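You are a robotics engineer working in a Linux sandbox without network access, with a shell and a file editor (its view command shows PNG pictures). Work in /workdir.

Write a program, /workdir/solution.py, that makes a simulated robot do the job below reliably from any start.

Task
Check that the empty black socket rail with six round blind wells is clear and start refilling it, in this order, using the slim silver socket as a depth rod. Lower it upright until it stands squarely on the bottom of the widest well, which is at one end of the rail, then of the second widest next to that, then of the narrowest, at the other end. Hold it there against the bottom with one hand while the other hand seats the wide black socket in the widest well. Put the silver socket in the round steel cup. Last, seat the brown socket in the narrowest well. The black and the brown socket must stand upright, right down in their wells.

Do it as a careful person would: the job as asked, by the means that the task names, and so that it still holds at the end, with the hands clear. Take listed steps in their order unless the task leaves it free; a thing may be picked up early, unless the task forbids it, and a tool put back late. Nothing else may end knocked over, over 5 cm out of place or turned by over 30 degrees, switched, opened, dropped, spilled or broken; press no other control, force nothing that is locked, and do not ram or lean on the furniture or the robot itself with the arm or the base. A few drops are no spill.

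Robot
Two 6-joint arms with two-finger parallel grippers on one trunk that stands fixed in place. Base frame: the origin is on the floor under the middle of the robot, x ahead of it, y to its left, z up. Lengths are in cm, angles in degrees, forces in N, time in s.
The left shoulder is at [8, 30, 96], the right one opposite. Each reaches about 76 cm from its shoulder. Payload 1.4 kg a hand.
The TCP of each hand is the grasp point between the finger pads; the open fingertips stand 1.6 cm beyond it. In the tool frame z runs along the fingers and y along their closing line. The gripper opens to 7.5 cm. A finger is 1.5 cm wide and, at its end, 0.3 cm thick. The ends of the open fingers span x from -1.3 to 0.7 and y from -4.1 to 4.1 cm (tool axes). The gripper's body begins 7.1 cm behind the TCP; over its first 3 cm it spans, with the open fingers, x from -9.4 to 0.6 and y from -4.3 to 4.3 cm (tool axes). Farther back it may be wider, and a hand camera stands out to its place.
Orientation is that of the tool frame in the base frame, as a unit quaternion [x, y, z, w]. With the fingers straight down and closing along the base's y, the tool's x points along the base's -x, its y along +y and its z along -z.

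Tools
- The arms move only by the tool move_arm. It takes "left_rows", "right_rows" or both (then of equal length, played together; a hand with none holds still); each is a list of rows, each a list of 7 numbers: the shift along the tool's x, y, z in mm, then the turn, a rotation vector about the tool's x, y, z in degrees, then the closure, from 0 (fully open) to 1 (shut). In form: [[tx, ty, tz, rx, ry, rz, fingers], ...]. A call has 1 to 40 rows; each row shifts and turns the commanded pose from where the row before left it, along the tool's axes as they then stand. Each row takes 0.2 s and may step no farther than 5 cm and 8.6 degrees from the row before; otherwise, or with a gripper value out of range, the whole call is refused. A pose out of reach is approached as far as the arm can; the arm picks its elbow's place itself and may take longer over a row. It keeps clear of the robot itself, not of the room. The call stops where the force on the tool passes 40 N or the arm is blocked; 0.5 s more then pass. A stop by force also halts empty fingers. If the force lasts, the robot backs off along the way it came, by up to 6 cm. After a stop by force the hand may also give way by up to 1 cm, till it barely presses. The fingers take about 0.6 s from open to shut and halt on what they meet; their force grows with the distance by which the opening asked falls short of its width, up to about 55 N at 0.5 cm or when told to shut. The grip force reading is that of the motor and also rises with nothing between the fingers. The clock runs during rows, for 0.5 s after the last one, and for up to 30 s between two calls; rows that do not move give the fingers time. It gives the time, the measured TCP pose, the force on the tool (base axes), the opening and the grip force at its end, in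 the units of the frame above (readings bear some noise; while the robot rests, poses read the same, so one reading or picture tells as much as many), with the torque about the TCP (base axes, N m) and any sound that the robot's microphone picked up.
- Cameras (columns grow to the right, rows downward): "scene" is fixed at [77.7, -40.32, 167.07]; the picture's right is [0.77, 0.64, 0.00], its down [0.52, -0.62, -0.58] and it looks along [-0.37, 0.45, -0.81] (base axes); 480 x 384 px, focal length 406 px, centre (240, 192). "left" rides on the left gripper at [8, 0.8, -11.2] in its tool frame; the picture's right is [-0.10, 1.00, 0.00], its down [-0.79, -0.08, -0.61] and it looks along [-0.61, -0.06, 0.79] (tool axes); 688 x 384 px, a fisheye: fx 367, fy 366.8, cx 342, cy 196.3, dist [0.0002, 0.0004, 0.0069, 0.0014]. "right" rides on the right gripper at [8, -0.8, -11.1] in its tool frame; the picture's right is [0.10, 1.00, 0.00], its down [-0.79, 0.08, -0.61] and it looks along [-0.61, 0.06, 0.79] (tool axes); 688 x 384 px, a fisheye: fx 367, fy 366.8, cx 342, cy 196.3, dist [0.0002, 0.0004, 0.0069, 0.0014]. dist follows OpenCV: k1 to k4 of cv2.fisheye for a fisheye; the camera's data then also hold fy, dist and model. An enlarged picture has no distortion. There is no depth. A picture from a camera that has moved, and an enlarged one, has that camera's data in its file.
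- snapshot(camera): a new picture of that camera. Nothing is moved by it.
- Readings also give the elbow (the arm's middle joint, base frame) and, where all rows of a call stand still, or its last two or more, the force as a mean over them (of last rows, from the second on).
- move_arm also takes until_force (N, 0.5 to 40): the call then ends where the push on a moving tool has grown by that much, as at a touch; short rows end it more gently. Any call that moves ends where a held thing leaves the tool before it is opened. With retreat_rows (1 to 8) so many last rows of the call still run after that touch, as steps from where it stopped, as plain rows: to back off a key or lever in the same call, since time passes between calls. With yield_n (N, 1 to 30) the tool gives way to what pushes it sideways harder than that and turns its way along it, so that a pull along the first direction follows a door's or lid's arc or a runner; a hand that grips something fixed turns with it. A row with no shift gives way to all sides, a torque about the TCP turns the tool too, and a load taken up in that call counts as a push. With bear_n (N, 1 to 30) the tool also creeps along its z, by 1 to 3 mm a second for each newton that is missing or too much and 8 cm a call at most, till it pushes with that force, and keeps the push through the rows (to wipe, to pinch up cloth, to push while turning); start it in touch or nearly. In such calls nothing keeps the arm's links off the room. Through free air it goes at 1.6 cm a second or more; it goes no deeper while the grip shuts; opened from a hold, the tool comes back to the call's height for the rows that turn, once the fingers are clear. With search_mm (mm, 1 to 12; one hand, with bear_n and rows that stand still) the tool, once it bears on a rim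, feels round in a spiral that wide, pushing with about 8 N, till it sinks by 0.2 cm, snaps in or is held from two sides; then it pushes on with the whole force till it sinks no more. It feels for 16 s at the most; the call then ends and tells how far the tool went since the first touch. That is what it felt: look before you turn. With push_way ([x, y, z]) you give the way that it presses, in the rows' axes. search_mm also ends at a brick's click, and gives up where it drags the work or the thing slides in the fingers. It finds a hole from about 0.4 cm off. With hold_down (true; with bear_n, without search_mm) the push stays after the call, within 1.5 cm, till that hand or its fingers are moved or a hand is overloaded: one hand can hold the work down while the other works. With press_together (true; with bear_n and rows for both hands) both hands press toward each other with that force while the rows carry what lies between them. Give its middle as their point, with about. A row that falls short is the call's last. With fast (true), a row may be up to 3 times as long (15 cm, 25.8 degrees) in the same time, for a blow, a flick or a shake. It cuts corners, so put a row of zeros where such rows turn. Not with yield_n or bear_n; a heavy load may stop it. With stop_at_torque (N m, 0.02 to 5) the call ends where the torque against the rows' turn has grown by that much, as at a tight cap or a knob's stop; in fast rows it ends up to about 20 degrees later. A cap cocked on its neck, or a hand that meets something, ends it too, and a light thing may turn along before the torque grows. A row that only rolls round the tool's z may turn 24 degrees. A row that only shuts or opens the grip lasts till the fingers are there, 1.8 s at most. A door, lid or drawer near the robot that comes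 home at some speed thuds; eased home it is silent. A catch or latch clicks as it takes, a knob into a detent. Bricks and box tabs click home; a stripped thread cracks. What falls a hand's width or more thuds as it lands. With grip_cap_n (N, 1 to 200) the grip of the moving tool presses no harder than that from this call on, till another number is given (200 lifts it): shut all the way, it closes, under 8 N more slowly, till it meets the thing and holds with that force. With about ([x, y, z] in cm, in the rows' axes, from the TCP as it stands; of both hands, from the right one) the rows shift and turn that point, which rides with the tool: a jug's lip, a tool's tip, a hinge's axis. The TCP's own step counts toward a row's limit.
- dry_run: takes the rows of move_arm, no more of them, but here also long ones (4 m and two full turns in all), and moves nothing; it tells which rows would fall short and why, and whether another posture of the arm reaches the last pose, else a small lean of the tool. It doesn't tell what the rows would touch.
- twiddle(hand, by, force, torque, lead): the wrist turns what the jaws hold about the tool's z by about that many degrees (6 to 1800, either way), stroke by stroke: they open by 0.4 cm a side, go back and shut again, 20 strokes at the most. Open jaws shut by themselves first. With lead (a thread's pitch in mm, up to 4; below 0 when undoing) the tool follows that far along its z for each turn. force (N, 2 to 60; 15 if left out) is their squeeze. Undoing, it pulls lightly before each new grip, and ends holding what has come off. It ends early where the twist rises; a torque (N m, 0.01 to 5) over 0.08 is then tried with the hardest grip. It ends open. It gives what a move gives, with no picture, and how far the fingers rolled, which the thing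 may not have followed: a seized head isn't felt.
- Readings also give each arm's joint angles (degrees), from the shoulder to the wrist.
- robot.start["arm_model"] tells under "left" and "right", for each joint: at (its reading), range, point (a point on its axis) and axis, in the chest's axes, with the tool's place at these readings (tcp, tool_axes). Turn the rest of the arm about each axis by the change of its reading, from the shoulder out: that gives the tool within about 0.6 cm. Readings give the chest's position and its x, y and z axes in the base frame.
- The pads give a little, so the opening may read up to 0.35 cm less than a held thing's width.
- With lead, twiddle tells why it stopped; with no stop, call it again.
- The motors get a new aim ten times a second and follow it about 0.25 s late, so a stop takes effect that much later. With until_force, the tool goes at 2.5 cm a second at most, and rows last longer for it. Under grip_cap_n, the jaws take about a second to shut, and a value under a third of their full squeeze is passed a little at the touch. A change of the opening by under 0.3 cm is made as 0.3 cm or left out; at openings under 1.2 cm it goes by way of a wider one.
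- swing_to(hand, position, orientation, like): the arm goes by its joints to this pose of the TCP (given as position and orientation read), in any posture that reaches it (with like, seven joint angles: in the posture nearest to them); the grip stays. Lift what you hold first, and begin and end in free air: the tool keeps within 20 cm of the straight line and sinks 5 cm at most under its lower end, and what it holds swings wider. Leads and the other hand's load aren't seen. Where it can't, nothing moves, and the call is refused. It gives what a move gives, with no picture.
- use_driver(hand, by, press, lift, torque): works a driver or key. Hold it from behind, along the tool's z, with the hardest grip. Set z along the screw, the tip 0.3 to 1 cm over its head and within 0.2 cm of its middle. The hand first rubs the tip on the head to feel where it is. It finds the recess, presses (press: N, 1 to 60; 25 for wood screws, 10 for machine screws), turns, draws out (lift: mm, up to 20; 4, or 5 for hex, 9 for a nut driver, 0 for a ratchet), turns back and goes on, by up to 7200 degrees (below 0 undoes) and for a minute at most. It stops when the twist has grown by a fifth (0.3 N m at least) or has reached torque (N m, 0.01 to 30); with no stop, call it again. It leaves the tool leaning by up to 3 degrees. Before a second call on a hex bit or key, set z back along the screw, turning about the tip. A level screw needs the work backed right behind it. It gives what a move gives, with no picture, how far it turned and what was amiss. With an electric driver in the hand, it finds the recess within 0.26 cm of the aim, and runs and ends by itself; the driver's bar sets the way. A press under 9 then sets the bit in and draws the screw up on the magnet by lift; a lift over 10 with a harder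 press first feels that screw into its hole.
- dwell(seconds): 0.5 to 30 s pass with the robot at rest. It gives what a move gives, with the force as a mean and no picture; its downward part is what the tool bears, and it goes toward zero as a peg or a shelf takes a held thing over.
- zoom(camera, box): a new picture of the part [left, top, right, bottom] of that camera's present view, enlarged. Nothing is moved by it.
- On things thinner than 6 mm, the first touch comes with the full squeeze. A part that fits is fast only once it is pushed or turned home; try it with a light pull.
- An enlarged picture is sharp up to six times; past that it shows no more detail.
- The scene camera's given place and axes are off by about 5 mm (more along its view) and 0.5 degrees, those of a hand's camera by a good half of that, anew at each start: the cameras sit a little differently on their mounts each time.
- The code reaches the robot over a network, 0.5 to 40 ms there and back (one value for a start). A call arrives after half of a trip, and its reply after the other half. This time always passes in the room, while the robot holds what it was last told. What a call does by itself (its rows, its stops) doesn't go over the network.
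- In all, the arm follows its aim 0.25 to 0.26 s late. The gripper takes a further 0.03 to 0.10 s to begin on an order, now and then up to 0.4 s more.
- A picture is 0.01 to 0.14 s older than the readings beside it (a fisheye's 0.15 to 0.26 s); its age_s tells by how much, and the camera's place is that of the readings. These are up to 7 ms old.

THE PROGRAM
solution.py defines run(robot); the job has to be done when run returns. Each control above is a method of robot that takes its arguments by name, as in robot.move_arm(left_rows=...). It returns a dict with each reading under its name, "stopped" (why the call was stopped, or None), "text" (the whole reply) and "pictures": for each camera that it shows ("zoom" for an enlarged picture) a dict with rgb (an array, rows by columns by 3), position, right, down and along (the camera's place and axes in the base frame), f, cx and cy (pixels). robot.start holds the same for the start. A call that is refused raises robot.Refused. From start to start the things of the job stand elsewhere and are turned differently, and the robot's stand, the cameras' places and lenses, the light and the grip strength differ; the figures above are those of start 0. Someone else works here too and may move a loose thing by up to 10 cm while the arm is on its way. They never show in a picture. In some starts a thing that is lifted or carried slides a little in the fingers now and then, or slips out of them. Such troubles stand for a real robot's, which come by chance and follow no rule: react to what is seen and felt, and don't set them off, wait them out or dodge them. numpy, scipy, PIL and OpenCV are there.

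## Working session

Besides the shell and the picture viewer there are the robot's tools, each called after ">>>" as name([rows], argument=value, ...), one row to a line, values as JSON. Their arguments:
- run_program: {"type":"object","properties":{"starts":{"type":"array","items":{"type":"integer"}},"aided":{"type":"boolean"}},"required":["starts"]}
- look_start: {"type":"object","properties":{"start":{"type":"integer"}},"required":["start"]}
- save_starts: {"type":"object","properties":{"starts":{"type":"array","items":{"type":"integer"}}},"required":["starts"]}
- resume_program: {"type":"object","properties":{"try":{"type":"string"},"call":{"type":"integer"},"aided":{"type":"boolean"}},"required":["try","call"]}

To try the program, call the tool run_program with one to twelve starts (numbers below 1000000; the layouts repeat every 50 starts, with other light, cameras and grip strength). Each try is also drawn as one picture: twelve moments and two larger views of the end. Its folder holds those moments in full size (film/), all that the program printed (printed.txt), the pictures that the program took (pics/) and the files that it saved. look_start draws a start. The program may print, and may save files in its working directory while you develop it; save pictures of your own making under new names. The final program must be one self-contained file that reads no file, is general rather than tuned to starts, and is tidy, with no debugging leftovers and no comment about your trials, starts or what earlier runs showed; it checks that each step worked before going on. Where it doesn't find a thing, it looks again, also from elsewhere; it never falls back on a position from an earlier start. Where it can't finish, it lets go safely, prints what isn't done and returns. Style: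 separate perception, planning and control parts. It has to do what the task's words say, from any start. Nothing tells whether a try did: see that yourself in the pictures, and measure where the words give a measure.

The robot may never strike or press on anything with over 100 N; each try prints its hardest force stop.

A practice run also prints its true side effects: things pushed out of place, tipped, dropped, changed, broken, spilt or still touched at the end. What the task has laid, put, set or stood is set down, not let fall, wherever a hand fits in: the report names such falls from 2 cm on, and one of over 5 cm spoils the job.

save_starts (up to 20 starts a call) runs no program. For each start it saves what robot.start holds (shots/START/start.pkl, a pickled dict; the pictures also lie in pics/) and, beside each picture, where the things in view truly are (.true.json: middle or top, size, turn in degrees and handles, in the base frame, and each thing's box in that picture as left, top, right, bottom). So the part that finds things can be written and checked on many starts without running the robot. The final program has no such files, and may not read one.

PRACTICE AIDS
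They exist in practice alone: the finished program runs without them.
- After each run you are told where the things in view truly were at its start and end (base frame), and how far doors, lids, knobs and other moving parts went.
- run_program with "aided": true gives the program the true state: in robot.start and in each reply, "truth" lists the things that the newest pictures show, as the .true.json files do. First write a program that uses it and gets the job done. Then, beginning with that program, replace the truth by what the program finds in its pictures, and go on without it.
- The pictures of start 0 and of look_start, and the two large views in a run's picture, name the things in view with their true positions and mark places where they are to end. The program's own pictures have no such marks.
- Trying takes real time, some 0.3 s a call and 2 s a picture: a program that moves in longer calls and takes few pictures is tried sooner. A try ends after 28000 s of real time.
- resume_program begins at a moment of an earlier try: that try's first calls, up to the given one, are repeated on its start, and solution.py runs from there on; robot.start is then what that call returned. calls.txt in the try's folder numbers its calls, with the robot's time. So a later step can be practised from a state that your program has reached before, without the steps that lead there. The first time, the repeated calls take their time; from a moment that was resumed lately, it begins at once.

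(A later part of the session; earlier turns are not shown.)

```bash
cd /workdir; cat dev/v.sh; dev/v.sh 036_start268 30 75; sed -n 35,60p runs/036_start268/calls.txt | cut -c1-220
```

```text
#!/bin/bash
# dev/v.sh run from to : trace lines between calls
awk -v a=$2 -v b=$3 '{n=$1; if(n=="MISHAP"||n=="!!")n=$2; if(n ~ /^[0-9]+$/) cur=n+0; if(cur>=a&&cur<=b) print}' runs/$1/trace.txt | grep -vE " find (socket rail|steel)| ramp| mount" | cut -c1-${4:-175}
   31 sight l silver sc 0.82 sh 1.00 ppc  85 tipz 90.25 d [ 0.    0.03 -0.02] [-0.  0. -0.] err [ 1.81  0.11 -1.41] [-0.3  4.9  0.3] 
   33 sight l silver sc 0.79 sh 1.00 ppc  91 tipz 89.72 d [0.03 0.05 0.01] [0.1 0.1 0. ] err [ 1.84  0.16 -1.4 ] [-0.3  5.   0.3] 
   34 sight l silver sc 0.79 sh 1.00 ppc  96 tipz 89.70 d [ 0.01 -0.01 -0.01] [0. 0. 0.] err [ 1.85  0.15 -1.41] [-0.3  5.   0.3] 
   38 grip  l silver sc 0.76/0.77 mer 0.62/0.62 sh 0.81 w 1.39 foot [ 2.3  -0.02  4.16] d [-0.02  0.03  0.01] 0.8 lean 0.8 true 0 est-true [1.71 1.76 0.1 ]
 39 END pick left t=52.3 silver socket [40.4  7.6 90.7] 0 rel [-2.22 19.04  2.2 ] silver [-2.22 19.04  2.2 ] 0 
   42 grip  l silver sc 0.77/0.77 mer 0.62/0.63 sh 0.81 w 1.39 foot [ 2.3  -0.01  4.17] d [0.   0.01 0.01] 0.2 lean 0.3 true 1 est-true [2.1  1.67 0.18]
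   43 sight l socket sc 0.85 sh 0.90 ppc  28 tipz 91.02 d [-2.56 -0.64 -0.16] [-0.3  0.1 -1.8] err [-0.71 -0.49 -1.57] [1.1 5.  1.5] 
  !! 45 stopped in row 4 (left hand): the force on the tool passed its limit at 40 N (the readings are from after the stop); the commanded pose is now the measured one 
   45 settle l 2 calls EXC [0.18 0.15 0.41] 0.2
 45 END sound left t=64.0 silver socket [60.   7.7 90.8] 4 rel [7.67 2.12 2.3 ] silver [7.67 2.12 2.3 ] 4 EXC
MISHAP 45 Mishap: the left arm stopped: stopped in row 4 (left hand): the force on the tool passed its limit at 40 N (the readings are from after the stop); the commanded pose
  !! 47 stopped in row 3 (left hand): the force on the tool passed its limit at 40 N (the readings are from after the stop); the commanded pose is now the measured one 
   47 settle l 1 calls EXC [ 1.02 -0.43  2.58] 3.6
MISHAP 47 Mishap: the left arm stopped: stopped in row 3 (left hand): the force on the tool passed its limit at 40 N (the readings are from after the stop); the commanded pose
  !! 50 stopped in row 2 (left hand): the force on the tool passed its limit at 40 N (the readings are from after the stop); the commanded pose is now the measured one 
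   50 settle l 2 calls EXC [ 1.98 -0.74  2.3 ] 4.1
MISHAP 50 Mishap: the left arm stopped: stopped in row 2 (left hand): the force on the tool passed its limit at 40 N (the readings are from after the stop); the commanded pose
  !! 52 stopped in row 5 (left hand): the force on the tool passed its limit at 40 N (the readings are from after the stop); the commanded pose is now the measured one 
   52 settle l 1 calls EXC [ 2.43 -1.03  1.63] 3.8
MISHAP 52 Mishap: the left arm stopped: stopped in row 5 (left hand): the force on the tool passed its limit at 40 N (the readings are from after the stop); the commanded pose
   65 find black socket (array([60.26, 17.44, 87.5 ]), array([0., 0., 1.])) true [60.9 18.7 87.5] 0 -82.0 sc 0.71 sh 1.00 next 0.50
   65 find brown socket None true [44.1 -7.9 88. ] 0 -107.0 sc 0.45 sh 1.00 next 0.39
   67 grip  l silver sc 0.78/0.79 mer 0.63/0.64 sh 0.81 w 1.39 foot [ 2.32 -0.    4.16] d [ 0.02  0.01 -0.01] 0.3 lean 0.9 true 6 est-true [-3.69 -0.1  -5.46]
   70 grip  l silver sc 0.78/0.78 mer 0.64/0.64 sh 0.82 w 1.39 foot [2.32 0.   4.16] d [-0.  0. -0.] 0.0 lean 0.3 true 2 est-true [0.25 0.   0.54]
35 49.6 s move_arm
36 51.0 s move_arm
37 52.3 s move_arm
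38 52.3 s zoom
39 52.6 s zoom
40 54.2 s move_arm
41 58.4 s move_arm
42 58.4 s zoom
43 58.7 s zoom
44 62.2 s move_arm
45 64.0 s move_arm
46 65.5 s dwell
47 66.9 s move_arm
48 68.4 s dwell
49 69.8 s move_arm
50 70.6 s move_arm
51 72.1 s dwell
52 73.5 s move_arm
53 75.1 s dwell
54 75.1 s zoom
55 75.1 s zoom
56 75.2 s zoom
57 75.2 s zoom
58 75.2 s zoom
59 75.3 s zoom
60 75.3 s zoom
```

View /workdir/runs/036_start268/film.png

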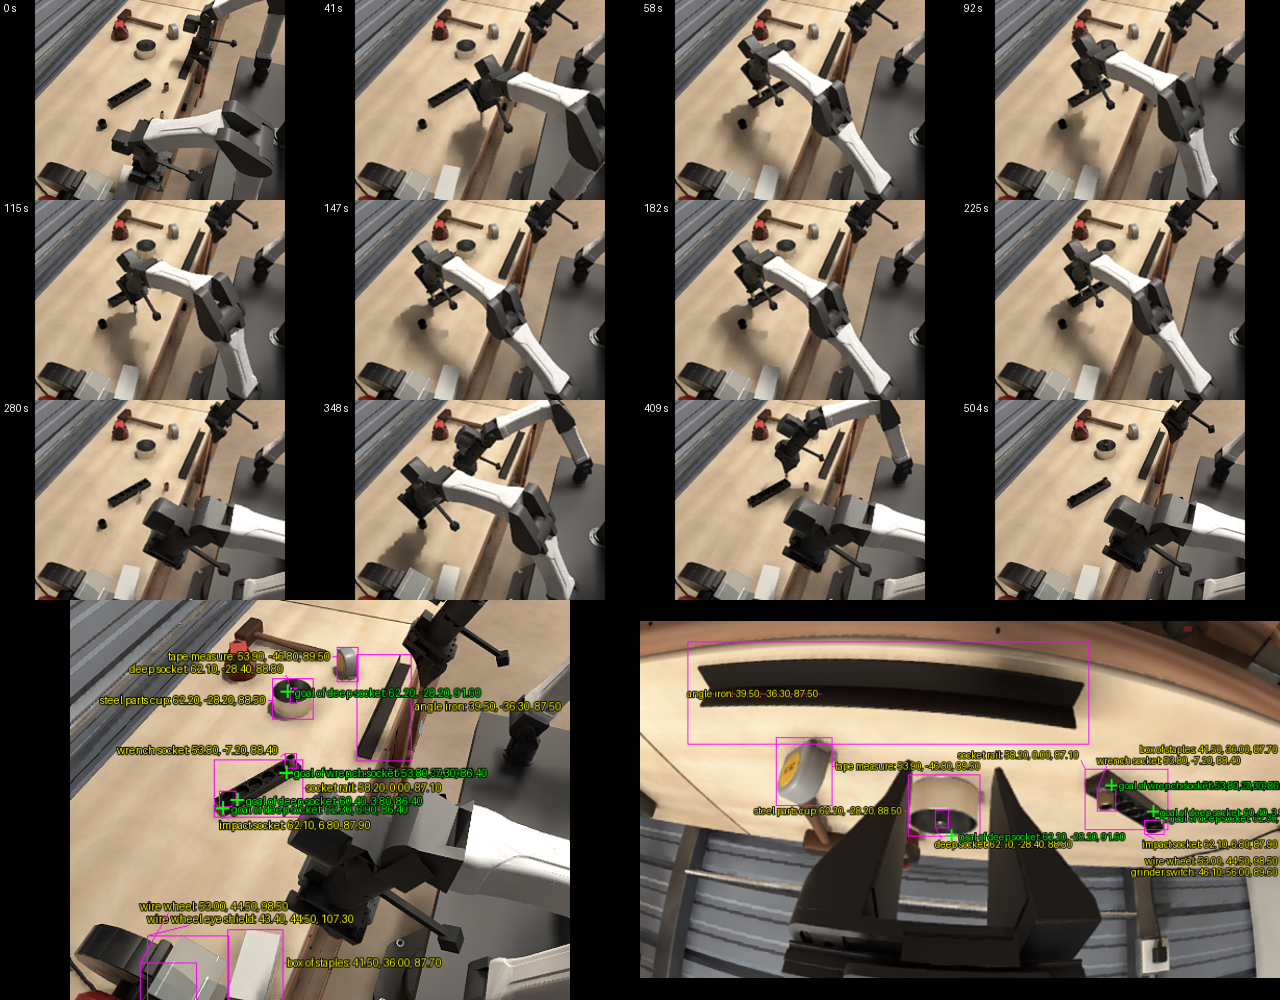

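```bash
cd /workdir; cat dev/jm.py; python3 dev/jm.py runs/036_start268 36 72 left; cat src/60_arm.py
```

```text
import pickle, sys, numpy as np
from scipy.spatial.transform import Rotation as Ro
np.set_printoptions(suppress=True, precision=1, linewidth=200)
d=pickle.load(open(sys.argv[1]+'/trace.pkl','rb')); a,b=int(sys.argv[2]),int(sys.argv[3]); side=sys.argv[4]
for n,name,kw,o in d['moves']:
    if a<=n<=b and side+'_position' in o:
        R=Ro.from_quat(o[side+'_orientation']).as_matrix(); z=R[:,2]
        rows=np.array(kw.get(side+'_rows',[[0]*7]))
        print(n,name[:4],len(rows),'cmd',rows[:,:6].sum(0),'p',np.array(o[side+'_position']),'hd %.0f tilt %.0f y %.0f'%(np.degrees(np.arctan2(z[1],z[0])),np.degrees(np.arccos(-z[2])),np.degrees(np.arctan2(R[1,1],R[0,1]))),'J',np.array(o[side+'_joint angles']),'F',np.array(o[side+'_ft_force']), o.get('stopped') or '')
36 move 4 cmd [-14.3  -0.2 -16.7   0.    0.    0. ] p [39.5  7.  92.9] hd -33 tilt 39 y 57 J [ 34.6   6.4   0.  115.5  19.1  90.8   1.7] F [ 0.2 -1.2 -2.5] 
37 move 4 cmd [-11.5  -0.8  -8.5   0.   -1.7   0. ] p [39.8  6.9 94.4] hd -33 tilt 41 y 57 J [ 34.5   5.    0.  114.3  20.   90.7   1.7] F [-0.2 -0.2 -2.9] 
40 move 5 cmd [-23.5  -0.4 -26.    0.    0.    0. ] p [39.8  6.9 97.9] hd -33 tilt 41 y 57 J [ 34.4   3.5   0.  108.   27.7  90.7   1.6] F [-0.8 -0.2 -3.2] 
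41 move 18 cmd [-121.    80.   122.7   -6.3    2.    -6.5] p [58.8  5.4 97.3] hd -24 tilt 40 y 66 J [25.1 47.3  0.  45.7 47.1 90.5  0.6] F [-1.3  0.3 -0.3] 
44 move 5 cmd [-11.7  18.4  17.3  -1.5   1.1  -1.7] p [61.8  6.1 98.8] hd -22 tilt 42 y 68 J [23.3 60.8  0.  17.7 59.6 90.8  1. ] F [-5.7  2.5  1.6] 
45 move 4 cmd [16.4  0.4 13.5 -0.   3.1  0.1] p [61.1  6.2 96.3] hd -22 tilt 39 y 68 J [23.5 58.4  0.  27.  55.8 90.8  0.9] F [-1.3  0.6 -1.9] stopped in row 4 (left hand): the force on the tool passed its limit at 40 N (the readings are from after the stop); the commanded pose is now the measured one
46 dwel 1 cmd [0 0 0 0 0 0] p [61.1  6.3 95.9] hd -22 tilt 38 y 68 J [23.4 59.1  0.  26.2 56.5 90.8  0.9] F [10.3 -5.1  2.1] 
47 move 3 cmd [-3.2  0.  -4.   0.   0.   0. ] p [60.3  6.6 94.1] hd -22 tilt 35 y 68 J [23.4 60.7  0.  25.8 58.9 90.7  1. ] F [ 9.5 -4.4  0.4] stopped in row 3 (left hand): the force on the tool passed its limit at 40 N (the readings are from after the stop); the commanded pose is now the measured one
48 dwel 1 cmd [0 0 0 0 0 0] p [60.5  6.5 94.9] hd -22 tilt 36 y 68 J [23.4 60.   0.  25.7 58.4 90.7  0.9] F [10.8 -4.8  0.8] 
49 move 4 cmd [ -6.3   0.1 -16.6   0.    0.    0. ] p [59.3  7.2 95.2] hd -22 tilt 33 y 68 J [23.3 58.   0.  28.  60.7 90.7  0.9] F [-29.6  12.5 -15.4] 
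50 move 4 cmd [-16.6  -1.1  -6.4  -0.   -2.7   0. ] p [58.9  7.2 94.4] hd -22 tilt 32 y 68 J [23.5 58.9  0.  27.6 61.7 90.7  0.9] F [ 7.6 -3.3  2.1] stopped in row 2 (left hand): the force on the tool passed its limit at 40 N (the readings are from after the stop); the commanded pose is now the measured one
51 dwel 1 cmd [0 0 0 0 0 0] p [58.9  7.1 93.7] hd -22 tilt 31 y 68 J [23.5 59.5  0.  27.8 61.6 90.7  0.9] F [10.9 -4.6  1.6] 
52 move 5 cmd [ -8.2   0.2 -30.3   0.    0.    0. ] p [56.7  8.  95. ] hd -22 tilt 27 y 68 J [23.5 58.2  0.  25.9 68.7 90.6  0.9] F [ 2.5 -2.3 -1.5] stopped in row 5 (left hand): the force on the tool passed its limit at 40 N (the readings are from after the stop); the commanded pose is now the measured one
53 dwel 1 cmd [0 0 0 0 0 0] p [57.   7.9 95.1] hd -22 tilt 28 y 68 J [23.5 58.7  0.  24.9 68.6 90.6  0.9] F [ 9.8 -4.8  1.8] 
66 move 8 cmd [ 45.9 -31.2 -23.6   2.2 -10.2   3.3] p [51.   7.3 94.9] hd -26 tilt 37 y 64 J [26.9 27.4  0.  82.6 32.5 90.7  0.8] F [ 9.5 -3.8  1.3] 
68 move 3 cmd [ 3.5 -1.1  6.5  0.1 -0.3  0.1] p [51.4  6.9 94.7] hd -26 tilt 39 y 64 J [27.1 27.3  0.  84.1 29.3 90.7  0.8] F [ 5.7 -3.2  0.4] 
69 move 3 cmd [7.  0.1 1.9 0.1 0.3 0.1] p [50.8  7.2 93.8] hd -26 tilt 39 y 64 J [27.1 26.6  0.  86.9 27.9 90.7  0.8] F [ 4.2 -2.2 -0.5] 
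71 move 3 cmd [0.8 0.3 3.8 0.1 0.2 0.1] p [50.9  7.1 93.9] hd -26 tilt 39 y 64 J [27.1 26.6  0.  87.  27.4 90.7  0.8] F [ 3.9 -1.9 -0.4] 
72 move 3 cmd [2.  0.4 2.8 0.1 0.4 0.1] p [51.   7.2 93.8] hd -26 tilt 39 y 64 J [27.  26.6  0.  87.  27.3 90.6  0.7] F [-0.7  0.2 -0.6] 
# ======================================================================
# Control: moving an arm
# ======================================================================

class Arm:
    """Steers one arm by its readings, corrected by what its camera has seen."""

    CORRECTIONS = 5    # the most moves that are spent on one goal
    STEP = 0.35        # by how much the command sinks at a time when feeling for a touch
    SPLAY, NOD = 0.55, 1.2        # cm outward and degrees upward that a hand gives, per cm pressed
    UNSEEN = spread(1.3, 3.0)     # how far the readings may be off

    def __init__(self, robot, side):
        self.robot, self.side = robot, side
        self.reach = Reach(robot.start, side)
        self.other = None                # the other arm
        self.read(robot.start)
        self.axes = self.reading.R       # the commanded orientation, along which rows count
        self.closure, self.fell_short = 0.0, False
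        self.tip = PINCH                 # the point that is steered (tool frame)
        self.load = np.zeros(6)          # shift and turn of the command since the hand touched
        self.error = Pose()              # of the readings: a shift in base axes, a turn in the tool's
        self.cov = self.UNSEEN

    def read(self, reply):
        self.reading = Pose(reply[self.side + "_position"],
                            Rotation.from_quat(reply[self.side + "_orientation"]).as_matrix())
        self.width = reply[self.side + "_grip_width"]

    @property
    def pose(self):
        return Pose(self.reading.p + self.error.p, self.reading.R @ self.error.R)

    def as_read(self, pose):
        """What the readings say when the hand is truly at `pose`."""
        return Pose(pose.p - self.error.p, pose.R @ self.error.R.T)

    def may_be_at(self, pose):
        distance, angle = self.reading.gap(pose)
        return distance < 6 and angle < 14

    def correct(self, pose, cov):
        self.error, self.cov = Pose(pose.p - self.reading.p, self.reading.R.T @ pose.R), cov

    def mistrust(self, keep=0.6):
        self.error, self.cov = Pose().towards(self.error, keep), self.UNSEEN

    def play(self, rows):
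        before = self.reading
        reply = self.robot.move_arm(**{self.side + "_rows": rows})
        self.read(reply)
        distance, angle = before.gap(self.reading)
        self.cov = self.cov + spread(min(1.2, 0.04 + 0.04 * distance + 0.02 * angle),
                                     min(2.5, 0.15 + 0.07 * distance + 0.05 * angle))
        self.fell_short = "out of reach" in reply["text"]
        if self.fell_short or Pose(R=self.axes).gap(Pose(R=self.reading.R))[1] > 8:
            self.axes = self.reading.R
        if reply["stopped"]:
            for arm in (self, self.other):       # both are now commanded to where they are read
                arm.read(reply)
                arm.axes, arm.load = arm.reading.R, np.zeros(6)
            raise Mishap(f"the {self.side} arm stopped: {reply['stopped']}")

    def push(self, shift, swing=np.zeros(3)):
        """Shift the command's tip, and turn the command about it."""
        start = Pose(R=self.axes)
        end = start.turned(turn(swing), start @ self.tip).shifted(shift)
        distance, angle = start.gap(end)
        stride = 1.2 if self.closure == 1 else 2.0      # gently with something in hand
        count = int(min(38, max(distance, angle / 2) / stride + 1))
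        poses = [start.towards(end, np.sin(a) ** 2) for a in np.linspace(0, np.pi / 2, count + 1)]
        steps = [a.inverse() @ b for a, b in zip(poses, poses[1:])] + [Pose()] * 2
        self.axes = end.R
        self.play([np.r_[10 * step.p, np.degrees(turn_vector(step.R)), self.closure].tolist()
                   for step in steps])

    def miss(self, goal):
        """Shift of the tip and turn that are still wanting to reach `goal`."""
        aim = self.as_read(goal)
        return aim @ self.tip - self.reading @ self.tip, turn_vector(aim.R @ self.reading.R.T)

    def settle(self, goal, across=0.4, height=0.5, degrees=2.5, spare=0.0):
        """Go to `goal` and keep correcting until the hand is that near; tells whether it is.

        The goal is drawn in to leave `spare` cm of the arm's length; a stretched arm steers badly.
        """
        self.ease()
        goal = goal.shifted(self.reach.pull_in(self.as_read(goal), spare))
        for attempt in range(self.CORRECTIONS + 1):
            shift, swing = self.miss(goal)
            distance, askew = np.linalg.norm(shift), np.degrees(np.linalg.norm(swing)) > degrees
            if np.hypot(*shift[:2]) < across and abs(shift[2]) < height and not askew:
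                return True
            if attempt > 2 and distance > 2:
                raise Mishap(f"the {self.side} hand can't get where it should")
            if attempt < self.CORRECTIONS:
                far = distance > 1.2
                rise = 1 if far else 0.7 if abs(shift[2]) > height / 2 else 0
                self.push(shift * (LEVEL * (1 if far else 0.85) + UP * rise),
                          swing * (1 if far or askew else 0.3))
            if self.fell_short:      # fingers that point more outward ask less of the wrist and the elbow
                relief = np.radians(8) * np.cross(self.reach.outward(goal.p), UP)
                goal = goal.turned(turn(relief), goal @ self.tip)
                self.push(np.zeros(3), relief)
        return False

    def sink(self, goal, press, touch=0.0, lowest=-1.5):
        """Go down the plumb line of `goal` until the hand bears on something or is `lowest` above it.

        It bears once the command has gone `press` cm on without it; that must be more while
        the hand is well above the height `touch` at which it should. Returns its height over `goal`.
        """
        outward = self.reach.outward(goal.p)
        brace = np.r_[-self.SPLAY * outward, np.radians(self.NOD) * np.cross(UP, outward)]
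        shift, swing = self.miss(goal)
        while -shift[2] > lowest and -self.load[2] < press + 1.3 * (-shift[2] > touch + 0.45):
            step = np.r_[0.8 * shift * LEVEL - self.STEP * UP, 0.5 * swing]
            if self.load[2] and -shift[2] < 1.0:
                step = step * (0.4, 0.4, 1, 0.6, 0.6, 0.6) + self.STEP * brace
            self.push(step[:3], step[3:])
            before, (shift, swing) = shift[2], self.miss(goal)
            step[2] += max(0, shift[2] - before)
            self.load = self.load + step if step[2] < -0.55 * self.STEP else np.zeros(6)
        return -shift[2]

    def ease(self):
        """Take the push off what the hand bears on."""
        load, self.load = self.load, np.zeros(6)
        if load.any():
            self.push(-load[:3], -load[3:])

    def rise(self, height):
        self.settle(self.pose.shifted(height * UP))

    def open(self, width):
        self.closure = float(np.clip(1 - width / FINGERS.OPEN, 0, 1))
        self.play([[0, 0, 0, 0, 0, 0, self.closure]] * 4)

    def wait(self, seconds):
        self.read(self.robot.dwell(seconds=seconds))
```

```bash
cd /workdir; cat src/70_hand.py
```

```text
# ======================================================================
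# Control: what one hand can do
# ======================================================================

class Hand:
    """An arm with its camera, and the socket that it holds."""

    LEANS = (0, -5, -10)     # from which a socket that is let go on the bench still rights itself
    PRESS = 1.7              # how far the command goes on past the bottom of a well that is sounded

    def __init__(self, robot, side, world):
        self.side, self.world = side, world
        self.arm = Arm(robot, side)
        self.camera = HandCamera(robot, side, self.arm.reading)
        self.held = self.grip = None     # the socket, and a Belief of it in the tool frame
        self.source = self.toll = None   # where it stood, and the planned cost of carrying it

    @property
    def planner(self):
        return Planner(self.arm.reach, self.world, self.arm.as_read, self.arm.other.pose)

    # ----- looking -----

    def view(self, points, margin, subject):
        """A picture of `points`, with all that may hide `subject` marked."""
        tool = self.arm.pose
        view = self.camera.view(tool, points, margin)
        for part in FINGERS.parts(self.arm.width):
            view.block(tool @ part, 0)
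        if self.held and self.held is not subject:
            view.block(tool @ self.grip.pose @ self.held.corners, 0)
        for shape, place in self.world.places.items():
            if shape not in (subject, RAIL) and not (shape is CUP and self.world.in_cup(subject)):
                view.block(place @ shape.corners)
        return view

    def sight(self, shape, focus=None):
        """Correct the hand's pose by where a thing appears that stands at a known place."""
        place = self.world.places[shape]
        points = place @ shape.corners
        if focus is not None:
            points = place @ shape.tops
            points = points[np.linalg.norm(points - focus, axis=1) < 9]
            points = np.vstack([points, points - 2 * UP])
        radius = min(6.5, 0.6 + 3 * np.sqrt(np.trace(self.arm.cov[:3, :3]) / 3))
        belief = Belief(place, self.arm.cov + spread(0.1, 0.3), self.arm.pose.p)
        view, floor = self.view(points, radius, shape), self.world.hidden_below(shape)
        if isinstance(shape, Socket) and radius < 1.5 and view.contour(shape, place, floor).share < 0.25:
            return      # it is hidden from here, and the last look still holds
        match = follow(view, shape, belief, radius, spread(0.8, 1), 0.1, floor)
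        seen = match.pose
        if shape is not RAIL:       # a round thing doesn't tell how it is turned
            seen = Pose(seen.p, turn_onto(place.axis, seen.axis) @ place.R)
        pose = place @ seen.inverse() @ self.arm.pose
        if match.score < shape.convincing or not self.arm.may_be_at(pose):
            raise Mishap(f"the {shape.name} is not where it was", shape)
        self.arm.correct(pose, match.cov)

    def survey(self, spot, slant, subject):
        """Go and take a picture of the bench round `spot`; None if the hand has no room there."""
        pose = self.planner.lookout(spot, slant)
        if pose is None:
            return None
        self.arm.mistrust(keep=0)     # else the errors of places and of the hand feed on each other
        self.travel(pose)
        self.arm.open(FINGERS.OPEN)
        return self.view(spot + circle(11, 1), 3, subject)

    def gripping(self):
        return bool(self.held) and abs(self.arm.width - self.held.span(self.grip.pose) + 0.12) < 0.35

    def feel_grip(self):
        if not self.gripping():
            raise Mishap(f"the {self.held.name} is not in the {self.side} hand")

    def check_grip(self, floor=-np.inf):
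        """See how the socket sits in the fingers now."""
        self.feel_grip()
        tool, frame = self.arm.pose, np.kron(np.eye(2), self.arm.pose.R)
        expected = tool @ self.grip.pose
        view = self.view(expected @ self.held.corners, 1.2, self.held)
        belief = Belief(expected, frame @ (self.grip.cov + spread(0.02, 0.3)) @ frame.T, tool @ PINCH)
        match = follow(view, self.held, belief, 0.3, spread((0.4, 0.05, 0.4), (1, 9, 1), tool.R), 0.04, floor)
        if match.score > 0.75 * self.held.convincing:
            self.grip = Belief(tool.inverse() @ match.pose, frame.T @ match.cov @ frame, PINCH)
            self.arm.tip = self.grip.pose.p

    def down_in(self, well, within):
        """Whether a socket is held in a well, with its foot so near to the bottom."""
        off = self.arm.pose @ self.arm.tip - self.world.bottom(well)
        return bool(self.held) and np.hypot(*off[:2]) < 1.2 and abs(off[2]) < within

    def stands_in(self, well):
        """Look whether the held socket is upright on the bottom of a well."""
        self.arm.wait(1.5)
        self.check_grip(BENCH + RAIL.RIM)
        self.sight(RAIL, self.world.bottom(well))
        return self.down_in(well, 0.2) and (self.arm.pose @ self.grip.pose).lean < 3.5

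    def look_into(self, well, socket):
        """Look for a socket in a well; tells whether it is there, and whether upright and right down."""
        seat = Pose(self.world.bottom(well))
        self.sight(RAIL, seat.p)
        view, play = self.view(seat @ socket.corners, 1.8, socket), RAIL.WELLS[well][1] - socket.radius
        down, askew = (
            locate(view, socket, Belief(pose, spread((play, play, 0.4), (lean, lean, 0.1)), pose.p),
                   1.0, BENCH + RAIL.RIM) for pose, lean in ((seat, 3), (seat.shifted(1.2 * UP), 7)))
        match = askew if askew.score > down.score + 0.1 else down
        off, there = match.pose.p - seat.p, match.score > socket.convincing
        home = np.hypot(*off[:2]) < play + 0.3 and -0.4 < off[2] < 0.22 and match.pose.lean < 4
        return there, there and home

    def look_in_rail(self, socket):
        """If a socket has left the hand above the rail, see whether it stands in a well there."""
        self.world.seated.pop(socket, None)
        for well in self.world.wells_round(socket):
            if self.look_into(well, socket)[0]:
                return self.world.seat(socket, well)

    # ----- moving -----

    def withdraw(self, height=ABOVE_ALL):
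        """Go up until the fingers, or the foot of what they hold, are so high over the bench."""
        start = self.arm.pose
        present = (start @ self.arm.tip)[2] - BENCH
        if present < height - 0.4:
            if present < CUP.RIM:       # it may be inside or round something
                self.arm.settle(standoff(start, min(height - present, 3.5)), across=0.6, degrees=4)
            self.arm.settle(standoff(start, height - present), across=0.6, degrees=4, spare=1.2)

    def travel(self, goal):
        """Go to `goal`, or to above it if things ask for that; a socket is carried low."""
        first = last = ABOVE_ALL
        if self.held:
            first, last = self.planner.ramp(self.held, self.grip.pose, self.arm.pose, goal)
        self.withdraw(first)
        wanting = BENCH + last - (goal @ self.arm.tip)[2]
        self.arm.settle(goal.shifted(max(0, wanting) * UP), across=1.0, height=1.0, degrees=5, spare=1.2)

    def park(self, swing=0):
        """Fold the arm back, turned `swing` degrees away from the other one."""
        base = self.arm.reach.base
        heading = swing * np.sign(base[1])
        self.travel(Pose(base * LEVEL + yaw(heading) @ (23, 0, BENCH + 17), tool_axes(heading, 25)))

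    def get_ready(self):
        """Come up from the pose at the start, park, and check the camera against the open fingers."""
        self.arm.settle(Pose(self.arm.pose.p * LEVEL + (BENCH + 11) * UP, tool_axes(0, 20)), 1.0, 1.0, 5)
        self.park()
        self.camera.check_mount()

    def back_off(self):
        """Come up clear of things after a mishap, with or without the socket."""
        self.arm.wait(1.0)
        if self.held and not self.gripping():
            self.release()
        height = self.planner.headway(self.held, self.grip.pose, self.arm.pose) if self.held else ABOVE_ALL
        self.withdraw(height)
        self.arm.mistrust()

    def give_up(self):
        """Stand down what the hand holds, in a free spot or else where it is, and get clear."""
        with suppress(Mishap):
            self.back_off()
            if self.held:
                self.set_aside()
        with suppress(Mishap):
            if self.held:
                self.let_down()
            self.park()

    # ----- handling -----

    def pick(self, socket, plan):
        """Go to a socket by eye, close the fingers on it and lift it; `plan` gives the grasp."""
        place, grasp = self.world.places[socket], plan()
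        if grasp is None:
            raise Mishap(f"the {self.side} hand has no way to take the {socket.name}")
        self.arm.cov = self.arm.cov + spread((1, 1, 0.3), 0.5)
        self.travel(standoff(grasp, 9))
        if not self.camera.checked:
            self.arm.open(FINGERS.OPEN)
            self.camera.check_mount()
        self.sight(socket)
        grasp = plan() or grasp
        if self.planner.slack(grasp) < LEAST_SLACK:
            raise Mishap(f"the {socket.name} is out of the {self.side} hand's reach")
        self.arm.open(socket.span(grasp.inverse() @ place) + PLAY)
        for height in (5, 2.9):
            self.arm.settle(standoff(grasp, height), across=0.25)
            self.sight(socket)
        for height in (0.8, 0, 0):
            self.arm.settle(standoff(grasp, height), across=0.12, height=0.25, degrees=1.5)
            self.sight(socket)
        if np.linalg.norm(self.arm.miss(grasp)[0]) > 0.6:
            raise Mishap(f"the {self.side} hand did not get round the {socket.name}")
        self.held, self.source, self.toll = socket, self.world.take(socket).p, 0.0
        self.grip = Belief(self.arm.pose.inverse() @ place, spread(0.15, 2.5), PINCH)
        self.arm.open(0)
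        self.grip = self.grip._replace(pose=self.arm.pose.inverse() @ place)
        self.arm.tip = self.grip.pose.p
        self.feel_grip()
        self.arm.rise(2.2)
        self.check_grip()
        return grasp.inverse() @ place

    def take(self, socket, errands):
        """Take up a socket in a way that suits the berths in `errands`."""
        grip = self.pick(socket, lambda: self.planner.grasp(socket, self.world.places[socket], errands)[1])
        self.toll = self.planner.toll(socket, grip, errands)

    def fingertip(self):
        """Height of the fingertips over the foot of the held socket."""
        return (self.grip.pose.inverse() @ FINGERTIP)[2]

    def fetch(self, socket, errands):
        """Get a socket in hand; stand it down and take it anew if it has slid too far."""
        for _ in range(3):
            if self.held:
                toll = self.planner.toll(socket, self.grip.pose, errands)
                if socket.height - self.fingertip() > 1.0 and toll < 1.3 * self.toll + 0.7:
                    return
                self.set_aside()
            self.take(socket, errands)

    def approach(self, berths, landmark, rim):
        """Bring the held socket over the best of `berths`, to just above height `rim`."""
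        _, berth, slant = self.planner.delivery(self.held, self.grip.pose, berths)
        if berth is None:
            raise Mishap(f"the {self.side} hand can't bring the {self.held.name} to its place")

        def goal(height):
            """The tool pose with the socket's foot at this height over the bench."""
            pose = self.planner.holding(self.grip.pose, berth, slant)
            return standoff(pose, BENCH + height - berth.foot[2])

        def look():
            self.check_grip()
            if landmark:
                self.sight(landmark, berth.foot if landmark is RAIL else None)

        if landmark or np.hypot(*self.arm.miss(goal(0))[0][:2]) > 1.5:
            self.arm.cov = self.arm.cov + spread((0.7, 0.7, 0.2), 0.5)
            self.travel(goal(rim + 2.2))
            look()
        self.arm.settle(goal(rim + 2.2), across=0.25)
        look()
        return berth, goal

    def lower_into(self, well, press, lean=0):
        """Lower the held socket into a well until it, or the fingers, bear on the rail."""
        socket = self.held
        berth, goal = self.approach(self.planner.in_well(well, lean), RAIL, RAIL.RIM)
        room = RAIL.WELLS[well][1] - socket.radius
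        outward = self.arm.reach.outward(berth.foot)
        depth = RAIL.RIM - RAIL.FLOOR
        for nudge in (-0.15, -0.15, -0.3, 0, -0.2, 0.15):      # a hand splays outward as it presses
            for _ in range(3):
                above = goal(RAIL.RIM + 0.9).shifted(nudge * outward)
                self.arm.settle(above, across=max(0.07, 0.35 * room), height=0.45, degrees=1.3)
                self.check_grip()
                self.sight(RAIL, berth.foot)
                shift, swing = self.arm.miss(goal(RAIL.RIM + 0.9).shifted(nudge * outward))
                if np.hypot(*shift[:2]) < max(0.12, 0.5 * room) and np.degrees(np.linalg.norm(swing)) < 2:
                    break
            if np.hypot(*shift[:2]) > room + 0.5:
                raise Mishap(f"the {self.side} hand can't bring the {socket.name} over the well")
            bottom = goal(RAIL.FLOOR).shifted(nudge * outward)
            if self.arm.sink(bottom, 1.0, depth, depth - 0.6) < depth - 0.6:
                touch = max(0, depth - self.fingertip())
                if self.arm.sink(bottom, press, touch) > touch + 0.45:
                    raise Mishap(f"the {socket.name} sticks in the well")
                return self.feel_grip()
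            self.arm.rise(1.5)
        raise Mishap(f"the {socket.name} does not go into the well")

    def release(self):
        """Let go of the socket where it stands."""
        self.arm.ease()
        socket, self.held, self.arm.tip = self.held, None, PINCH
        self.world.put(socket, socket.resting(self.arm.pose @ self.grip.pose))
        self.arm.open(max(self.arm.width, socket.span(self.grip.pose)) + 1.2)

    def let_down(self):
        """Lower the socket, just as it is held, until it bears on something, and let go."""
        pose = self.arm.pose
        lowest = (pose @ self.grip.pose @ self.held.corners)[:, 2].min()
        self.arm.sink(pose.shifted((BENCH - lowest) * UP), 0.7, 0.8, -2.5)
        self.release()

    def sound(self, well):
        """Stand the silver socket on the bottom of a well and stay there, pressing on it."""
        self.lower_into(well, self.PRESS, lean=-self.arm.NOD)     # the hand tips back as it presses
        if not self.stands_in(well):
            raise Mishap("the silver socket does not stand squarely on the bottom of the well")

    def keeps_down(self, well):
        """Whether the socket is still pressed onto a well's bottom; renews a push that a stop took off."""
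        if not self.down_in(well, 0.8):
            return False
        if not self.arm.load.any():
            self.sight(RAIL, self.world.bottom(well))
            aim = self.world.bottom(well) - 0.15 * self.arm.reach.outward(self.arm.pose.p)
            self.arm.sink(self.arm.pose.shifted(aim - self.arm.pose @ self.arm.tip), self.PRESS)
        return self.stands_in(well)

    def seat(self, well):
        """Put the held socket down in a well."""
        socket = self.held
        self.lower_into(well, 0.5)
        self.release()
        self.world.seat(socket, well)
        self.arm.rise(3.5)
        if not self.look_into(well, socket)[1]:
            raise Mishap(f"the {socket.name} does not stand right down in its well")

    def stand(self, berths):
        """Stand the held socket on the bench."""
        socket = self.held
        goal = self.approach(berths, None, 0)[1]
        if self.arm.sink(goal(0), 0.7, 0.3, -3) > 3:
            raise Mishap(f"something is in the way of the {socket.name}")
        self.feel_grip()
        self.release()
        self.arm.rise(3)
        self.sight(socket)

    def set_aside(self):
        """Stand the held socket in a free spot; if it isn't held for that, lay it down."""
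        berths = self.planner.on_bench(self.held, self.source, self.LEANS)
        if self.planner.toll(self.held, self.grip.pose, [berths]) < np.inf:
            return self.stand(berths)
        self.let_down()
        raise Mishap(f"the {self.side} hand had to lay its socket down")

    def stand_up(self, socket):
        """Stand a fallen socket up, or else lay it so that this becomes possible."""
        place = self.world.places[socket]
        errands = [self.planner.on_bench(socket, place.p, self.LEANS)]
        if self.planner.grasp(socket, place, errands)[0] < 8:
            self.take(socket, errands)
            self.withdraw()
            return self.set_aside()
        poses = self.planner.shunt(socket, place)
        self.pick(socket, lambda: poses and poses[0])
        self.travel(poses[1])
        self.let_down()

    def put_in_cup(self):
        socket = self.held
        berth, goal = self.approach(self.planner.in_cup(), CUP, CUP.RIM)
        self.arm.settle(goal(CUP.RIM + 0.5), across=0.2)
        self.sight(CUP)
        self.arm.settle(goal(berth.foot[2] - BENCH + 1.5), across=0.2)
        self.arm.sink(goal(berth.foot[2] - BENCH), 0.7, 0.2, 0.1 if berth.drop else -1.5)
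        self.feel_grip()
        off = self.arm.pose @ self.arm.tip - berth.foot
        if np.hypot(*off[:2]) > 1.2 or off[2] > 1.2:
            raise Mishap(f"the {socket.name} does not get down into the cup")
        self.release()
        self.withdraw(ABOVE_ALL + 2.5)
        self.sight(CUP if berth.lean or berth.drop else socket)      # it may have tipped out of sight
```

```bash
cd /workdir; cat src/50_plan.py
```

```text
# ======================================================================
# Planning
# ======================================================================

PINCH = np.array([0.1, 0.0, 1.2])       # where a socket's axis crosses the pads (tool frame)
FINGERTIP = np.array([0.6, 0.0, 1.6])   # the lowest corner of a tilted hand
PLAY = 2.4                              # how much wider than a socket the fingers open
ABOVE_ALL = 8.0                         # height over the bench that clears all things of the job
LEAST_SLACK = 0.2                       # of an arm's reach that a pose must leave
LANE = 24.0                             # beyond this |y| tall things may stand in a wrist's way

Berth = namedtuple("Berth", "foot lean drop cost")   # a place to bring a socket to


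class World:
    """Where the things stand. A socket in a hand has no place."""

    def __init__(self):
        self.places = {}
        self.seated = {}                  # socket: its well
        self.clutter = np.empty((0, 3))   # tops of unknown things
        self.front = np.inf               # the least x at which there is known to be bench

    def put(self, shape, pose):
        self.places[shape] = pose
        for socket, well in list(self.seated.items()):
            self.seat(socket, well)

    def seat(self, socket, well):
        self.seated[socket] = well
        self.places[socket] = Pose(self.bottom(well))

    def take(self, socket):
        self.seated.pop(socket, None)
        return self.places.pop(socket)

    def bottom(self, well):
        return self.places[RAIL] @ RAIL.bottom(well)

    def in_cup(self, shape):
        return (shape in self.places and shape is not CUP
                and self.places[shape].gap(self.places[CUP])[0] < CUP.RADIUS - 1)

    def hidden_below(self, shape):
        """The height up to which the walls of a well, or of the cup, may hide a thing."""
        if shape in self.seated:
            return BENCH + RAIL.RIM
        return BENCH + CUP.RIM - 0.5 if self.in_cup(shape) else -np.inf

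    def wells_round(self, socket):
        """The wells close to a socket's place that are wide enough for it, nearest first."""
        if socket not in self.places:
            return []
        gaps = {well: np.linalg.norm(self.bottom(well) - self.places[socket].p)
                for well, (_, radius) in enumerate(RAIL.WELLS) if radius > socket.radius}
        return sorted((well for well in gaps if gaps[well] < 2.8), key=gaps.get)

    def tops(self, without):
        return np.vstack([np.empty((0, 3))] + [pose @ shape.tops for shape, pose in self.places.items()
                                               if shape not in without])


class Reach:
    """How far an arm reaches, worked out from the places of its joints."""

    def __init__(self, start, side):
        model = start["arm_model"][side]
        chest = Pose(start["chest position"], np.transpose(start["chest axes"]))
        base, shoulder, _, elbow, knuckle, _, roll = np.array(model["point"])
        tool = Pose(model["tcp"], np.transpose(model["tool_axes"]))
        wrist = roll + tool.axis * ((model["point"][5] - roll) @ tool.axis)
        self.base = chest @ (base * LEVEL + shoulder * UP)
        self.offset = np.linalg.norm((shoulder - base) * LEVEL)
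        self.upper, self.fore, self.link = np.linalg.norm(
            [elbow - shoulder, knuckle - elbow, wrist - knuckle], axis=1)
        self.wrist = tool.inverse() @ wrist
        self.most_bend = (degrees_between(knuckle - elbow, tool.axis)
                          + model["range"][4][1] - model["at"][4])
        self.most_roll = model["range"][6][1]

    def outward(self, point):
        return unit((point - self.base) * LEVEL)

    def bearing(self, point):
        return heading_of(point - self.base)

    def slack(self, pose):
        """About how many cm are to spare at this pose: in the arm's length, the wrist's bend and its roll."""
        wrist = pose @ self.wrist
        plane = np.array([self.outward(wrist), UP])
        along = unit(plane @ pose.axis)
        out, up = plane @ (wrist - self.base) - self.link * along - (self.offset, 0)
        span = np.hypot(out, up)
        cosine = (self.fore ** 2 + span ** 2 - self.upper ** 2) / (2 * self.fore * span)
        bend = np.arctan2(up, out) - np.arccos(np.clip(cosine, -1, 1)) - np.arctan2(*along[::-1])
        roll = 90 - heading_of(np.cross(UP, plane[0]) @ pose.R)
        return (self.upper + self.fore - span, (self.most_bend - 5 - np.degrees(bend)) / 4,
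                (self.most_roll - 5 - abs((roll + 180) % 360 - 180)) / 4)

    def pull_in(self, pose, spare):
        """The shift towards the shoulder that leaves the arm `spare` cm of its length."""
        return -max(0, spare - self.slack(pose)[0]) * self.outward(pose.p)


def tool_axes(heading, tilt):
    """Fingers tilted from straight down towards `heading`, closing along a level line."""
    return yaw(heading) @ turn([0, -np.radians(tilt), 0]) @ np.diag([-1.0, 1.0, -1.0])


def pinching(point, R):
    """The tool pose with axes `R` that has `point` between its pads, or as nearly as the bench allows."""
    pose = Pose(point - R @ PINCH, R)
    lowest = (pose @ [FINGERTIP, FINGERTIP - (1.6, 0, 0)])[:, 2].min()
    return pose.shifted(max(0, BENCH + 0.05 - lowest) * UP)


def standoff(pose, height):
    """The pose raised by `height`; beyond the first few cm it also draws back."""
    return pose.shifted(height * UP + 0.6 * max(0, height - 3.5) * unit(pose.R[:, 0] * LEVEL))


# Balls (x, y, z and radius, in the tool frame) that fill out a hand
CAMERA_BALLS = grid((5, 8.4), (-0.8, 0.8), (-11.8,), (1.9,))
BODY_BALLS = np.vstack([grid((-2.4, -6.5), (-2, 2), (-9.8,), (3.2,)),
                        grid((-8.4,), (-4, -1.4, 1.4, 4), (-6.6,), (1.2,)),
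                        grid((-4.4,), (0,), (-15, -21, -27), (5,)), CAMERA_BALLS])


def hand_balls(width):
    z = np.linspace(1.0, -6.0, 11)
    radius = np.interp(z, (-6, 1), (2.4, 0.6))
    fingers = [np.c_[0.6 - radius, side * (width / 2 + 0.25 * radius), z, radius] for side in (-1, 1)]
    slanted_edges = [np.c_[0.7 * z - 1.3, 0 * z + side * width / 2, z, 0 * z + 0.5] for side in (-1, 0, 1)]
    return np.vstack(fingers + slanted_edges + [BODY_BALLS])


def clearance(pose, balls, tops):
    """Least gap between the balls and upright columns that end at `tops`."""
    gaps = (pose @ balls[:, :3])[:, None] - tops
    gaps[..., 2] = np.maximum(gaps[..., 2], 0)
    return np.min(np.linalg.norm(gaps, axis=2) - balls[:, 3:], initial=np.inf)


def cheapest(options):
    return min(options, key=lambda option: option[0])


class Planner:
    """Chooses poses for one hand that it can reach and that keep it clear of things."""

    SLANTS = (0, -12, 12, -25, 25, -40, 40)      # headings tried, from straight outward

    def __init__(self, reach, world, as_read, other_hand):
        self.reach, self.world, self.as_read = reach, world, as_read
        centres, radii = other_hand @ BODY_BALLS[:, :3], BODY_BALLS[:, 3]
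        self.busy = np.vstack([centre + circle(radius, radius, 6) for centre, radius in zip(centres, radii)])

    def obstacles(self, without):
        return np.vstack([self.world.tops(without), self.busy])

    def slack(self, pose):
        """What the arm has to spare as it comes down to this pose."""
        return min(self.reach.slack(self.as_read(pose.shifted(3 * UP))))

    def cost(self, pose, width, tops):
        slack = self.slack(pose)
        if slack < LEAST_SLACK:
            return np.inf
        lowest = np.min((pose @ BODY_BALLS[:, :3])[:, 2] - BODY_BALLS[:, 3])
        gap = min(clearance(pose, hand_balls(width), tops), lowest - BENCH - 0.5)
        if gap < 0:
            return np.inf
        unsure = clearance(pose, CAMERA_BALLS, self.world.clutter)
        astray = abs((pose @ self.reach.wrist)[1]) - max(LANE, abs(pose.p[1]) + 2)
        return (0.3 * max(0, 3.2 - slack) ** 2 + 1.5 * max(0, 1.3 - gap) ** 2
                + 0.4 * np.clip(1 - unsure, 0, 2) ** 2 + 0.5 * max(0, astray) ** 2)

    def holding(self, grip, berth, slant):
        """The tool pose that holds a socket, gripped at `grip`, in a berth."""
        R = tool_axes(self.reach.bearing(berth.foot) + slant, 30)
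        lean = np.radians(berth.lean)
        axis = np.cos(lean) * UP - np.sin(lean) * self.reach.outward(berth.foot)
        R = turn_onto(R @ grip.axis, axis) @ R
        return Pose(berth.foot - R @ grip.p, R)

    def delivery(self, socket, grip, berths):
        """Cost, berth and slant of the best way to bring a gripped socket to one of `berths`."""
        tops = self.obstacles(without=(socket, RAIL))
        best = (np.inf, None, 0)
        for berth, slant in product(berths, self.SLANTS):
            cost = berth.cost + 0.01 * abs(slant)
            if cost < best[0]:
                cost += self.cost(self.holding(grip, berth, slant), 2 * socket.radius + 1, tops)
                best = cheapest([best, (cost, berth, slant)])
        return best

    def toll(self, socket, grip, errands):
        """Cost of bringing a gripped socket to one berth of each list in `errands`."""
        return sum(self.delivery(socket, grip, berths)[0] for berths in errands)

    def grasp(self, socket, place, errands):
        """Cost and tool pose of the best grasp of a socket by its top that also serves `errands`."""
        tops = self.obstacles(without=(socket,))
        sides = [(0.01 * abs(slant), yaw(self.reach.bearing(place.p) + slant)) for slant in self.SLANTS]
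        if place.lying:
            sides = [(0, yaw(heading_of(place.axis)) @ ON_ITS_SIDE)]
            tops = np.vstack([tops, self.world.clutter])      # the hand's body comes low
        best = (np.inf, None)
        for shallow, tilt in product((0, 0.5, 1), range(15, 64, 3)):
            R = tool_axes(0, tilt)
            point = place @ ((socket.height - socket.bite + shallow + (R @ (PINCH - FINGERTIP))[2]) * UP)
            options = [(cost, pinching(point, side @ R)) for cost, side in sides]
            cost, pose = cheapest((cost + self.cost(pose, 2 * socket.radius + PLAY, tops), pose)
                                  for cost, pose in options)
            cost += 0.03 * abs(tilt - 24) + 8 * shallow ** 3
            if cost < best[0]:
                best = cheapest([best, (cost + self.toll(socket, pose.inverse() @ place, errands), pose)])
        return best

    def shunt(self, socket, place):
        """Tool poses that take a lying socket and lay it where it can be stood up, or nearer to that.

        The wrist can stand it up only if it lies close by and across the arm.
        """
        tops, middle = self.obstacles(without=(socket,)), place @ (socket.height / 2 * UP)
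        close_by, moves = self.reach.base + 44 * self.reach.outward(middle * (1, 0.4, 1)), []
        for berth in self.on_bench(socket, close_by, within=21)[:50]:
            shift = (berth.foot - middle) * LEVEL
            detour = 8 + 0.3 * max(0, 15 - np.linalg.norm(shift))    # more may be possible farther off
            for across in (-105, -90, -55, 55, 90, 105):
                swing = self.reach.bearing(berth.foot) + across - heading_of(place.axis)
                move = Pose().turned(yaw(swing), middle).shifted(shift)
                moves.append((berth.cost + 2 * min(detour, self.grasp(socket, move @ place, [])[0]), move))
        options = [(np.inf, None)]
        for angle, tilt in product(range(0, 360, 90), range(0, 60, 10)):
            pick = pinching(middle, tool_axes(heading_of(place.axis) + angle, tilt))
            width = socket.span(pick.inverse() @ place) + PLAY
            first = self.cost(pick, width, tops)
            options += [(first + cost + self.cost(move @ pick, width, tops), (pick, move @ pick))
                        for cost, move in moves if first < np.inf and move.gap(Pose())[1] < 130]
        return cheapest(options)[1]

    def headway(self, socket, grip, pose, sag=0.0):
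        """The height over the bench at which a socket's foot can be carried past this pose."""
        balls = np.vstack([np.r_[grip @ (socket.radius * UP), socket.radius], hand_balls(2 * socket.radius)])
        centres, foot, tops = pose @ balls[:, :3], pose @ grip.p, self.world.tops(without=(socket,))
        near = np.linalg.norm((centres[:, None] - tops) * LEVEL, axis=2) < balls[:, 3:] + 1.8
        known = (tops[:, 2] - (centres[:, 2:] - balls[:, 3:] - foot[2]))[near]
        unknown = self.world.clutter[np.linalg.norm((self.world.clutter - foot) * LEVEL, axis=1) < 1.2, 2]
        return min(ABOVE_ALL, np.max(np.r_[known + sag, unknown] - BENCH, initial=0.9) + 2.1)

    def ramp(self, socket, grip, start, goal):
        """The least heights of the foot at the two ends of a straight way from `start` to `goal`.

        The hand may sag on the way, unless the arm stretches.
        """
        shares = np.linspace(0, 1, 20)
        sag = 0.0 if (goal.p - start.p) @ self.reach.outward(start.p) > 2 else 0.8
        needs = np.array([self.headway(socket, grip, start.towards(goal, share), sag) for share in shares])
        last = max(needs[10:].max(), (goal @ grip.p)[2] - BENCH)
        return np.max((needs - shares * last)[:10] / (1 - shares[:10])), last

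    def lookout(self, spot, slant):
        """A pose from which the camera has the bench round `spot` in view, if there is room for it."""
        heading = self.reach.bearing(spot) + slant
        pose = Pose(spot * LEVEL + yaw(heading) @ (-10, 0, BENCH + 15), tool_axes(heading, 22))
        pose = pose.shifted(self.reach.pull_in(pose, 4))
        return pose if self.cost(pose, FINGERS.OPEN, self.busy) < 2 else None

    def in_well(self, well, lean=0):
        return [Berth(self.world.bottom(well), lean, 0, 0)]

    def on_bench(self, socket, near, leans=(0,), within=9):
        """Free spots on the bench round `near`."""
        def gap(spot, tops):
            return np.linalg.norm((tops - spot) * LEVEL, axis=1).min(initial=99)

        tops, steps, berths = self.world.tops(without=(socket,)), np.arange(-within, within + 1, 3), []
        for spot in near * LEVEL + grid(steps, steps, (BENCH,)):
            inland = spot[0] - self.world.front
            if inland > 0 and gap(spot, tops) > socket.radius + 1.5:
                cost = (0.1 * np.linalg.norm((spot - near) * LEVEL) + 0.2 * max(0, 3 - inland)
                        + 0.3 * max(0, 6 - gap(spot, tops)) + max(0, 3 - gap(spot, self.world.clutter)))
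                berths += [Berth(spot, lean, 0, cost + 0.1 * abs(lean)) for lean in leans]
        return sorted(berths, key=lambda berth: berth.cost)

    def in_cup(self):
        """Upright on the cup's floor if that can be reached, else nearer, leaning or higher."""
        middle = self.world.places[CUP].p + CUP.FLOOR * UP
        berths = [Berth(middle - near * self.reach.outward(middle) + drop * UP, lean, drop,
                        0.15 * near + 0.06 * lean + (drop > 0) + drop ** 2)
                  for near, lean, drop in product((0, 1, 2, 2.8), (0, 10, 20, 30), (0, 0.7, 1.4, 2.2, 3))]
        return sorted(berths, key=lambda berth: berth.cost)
```

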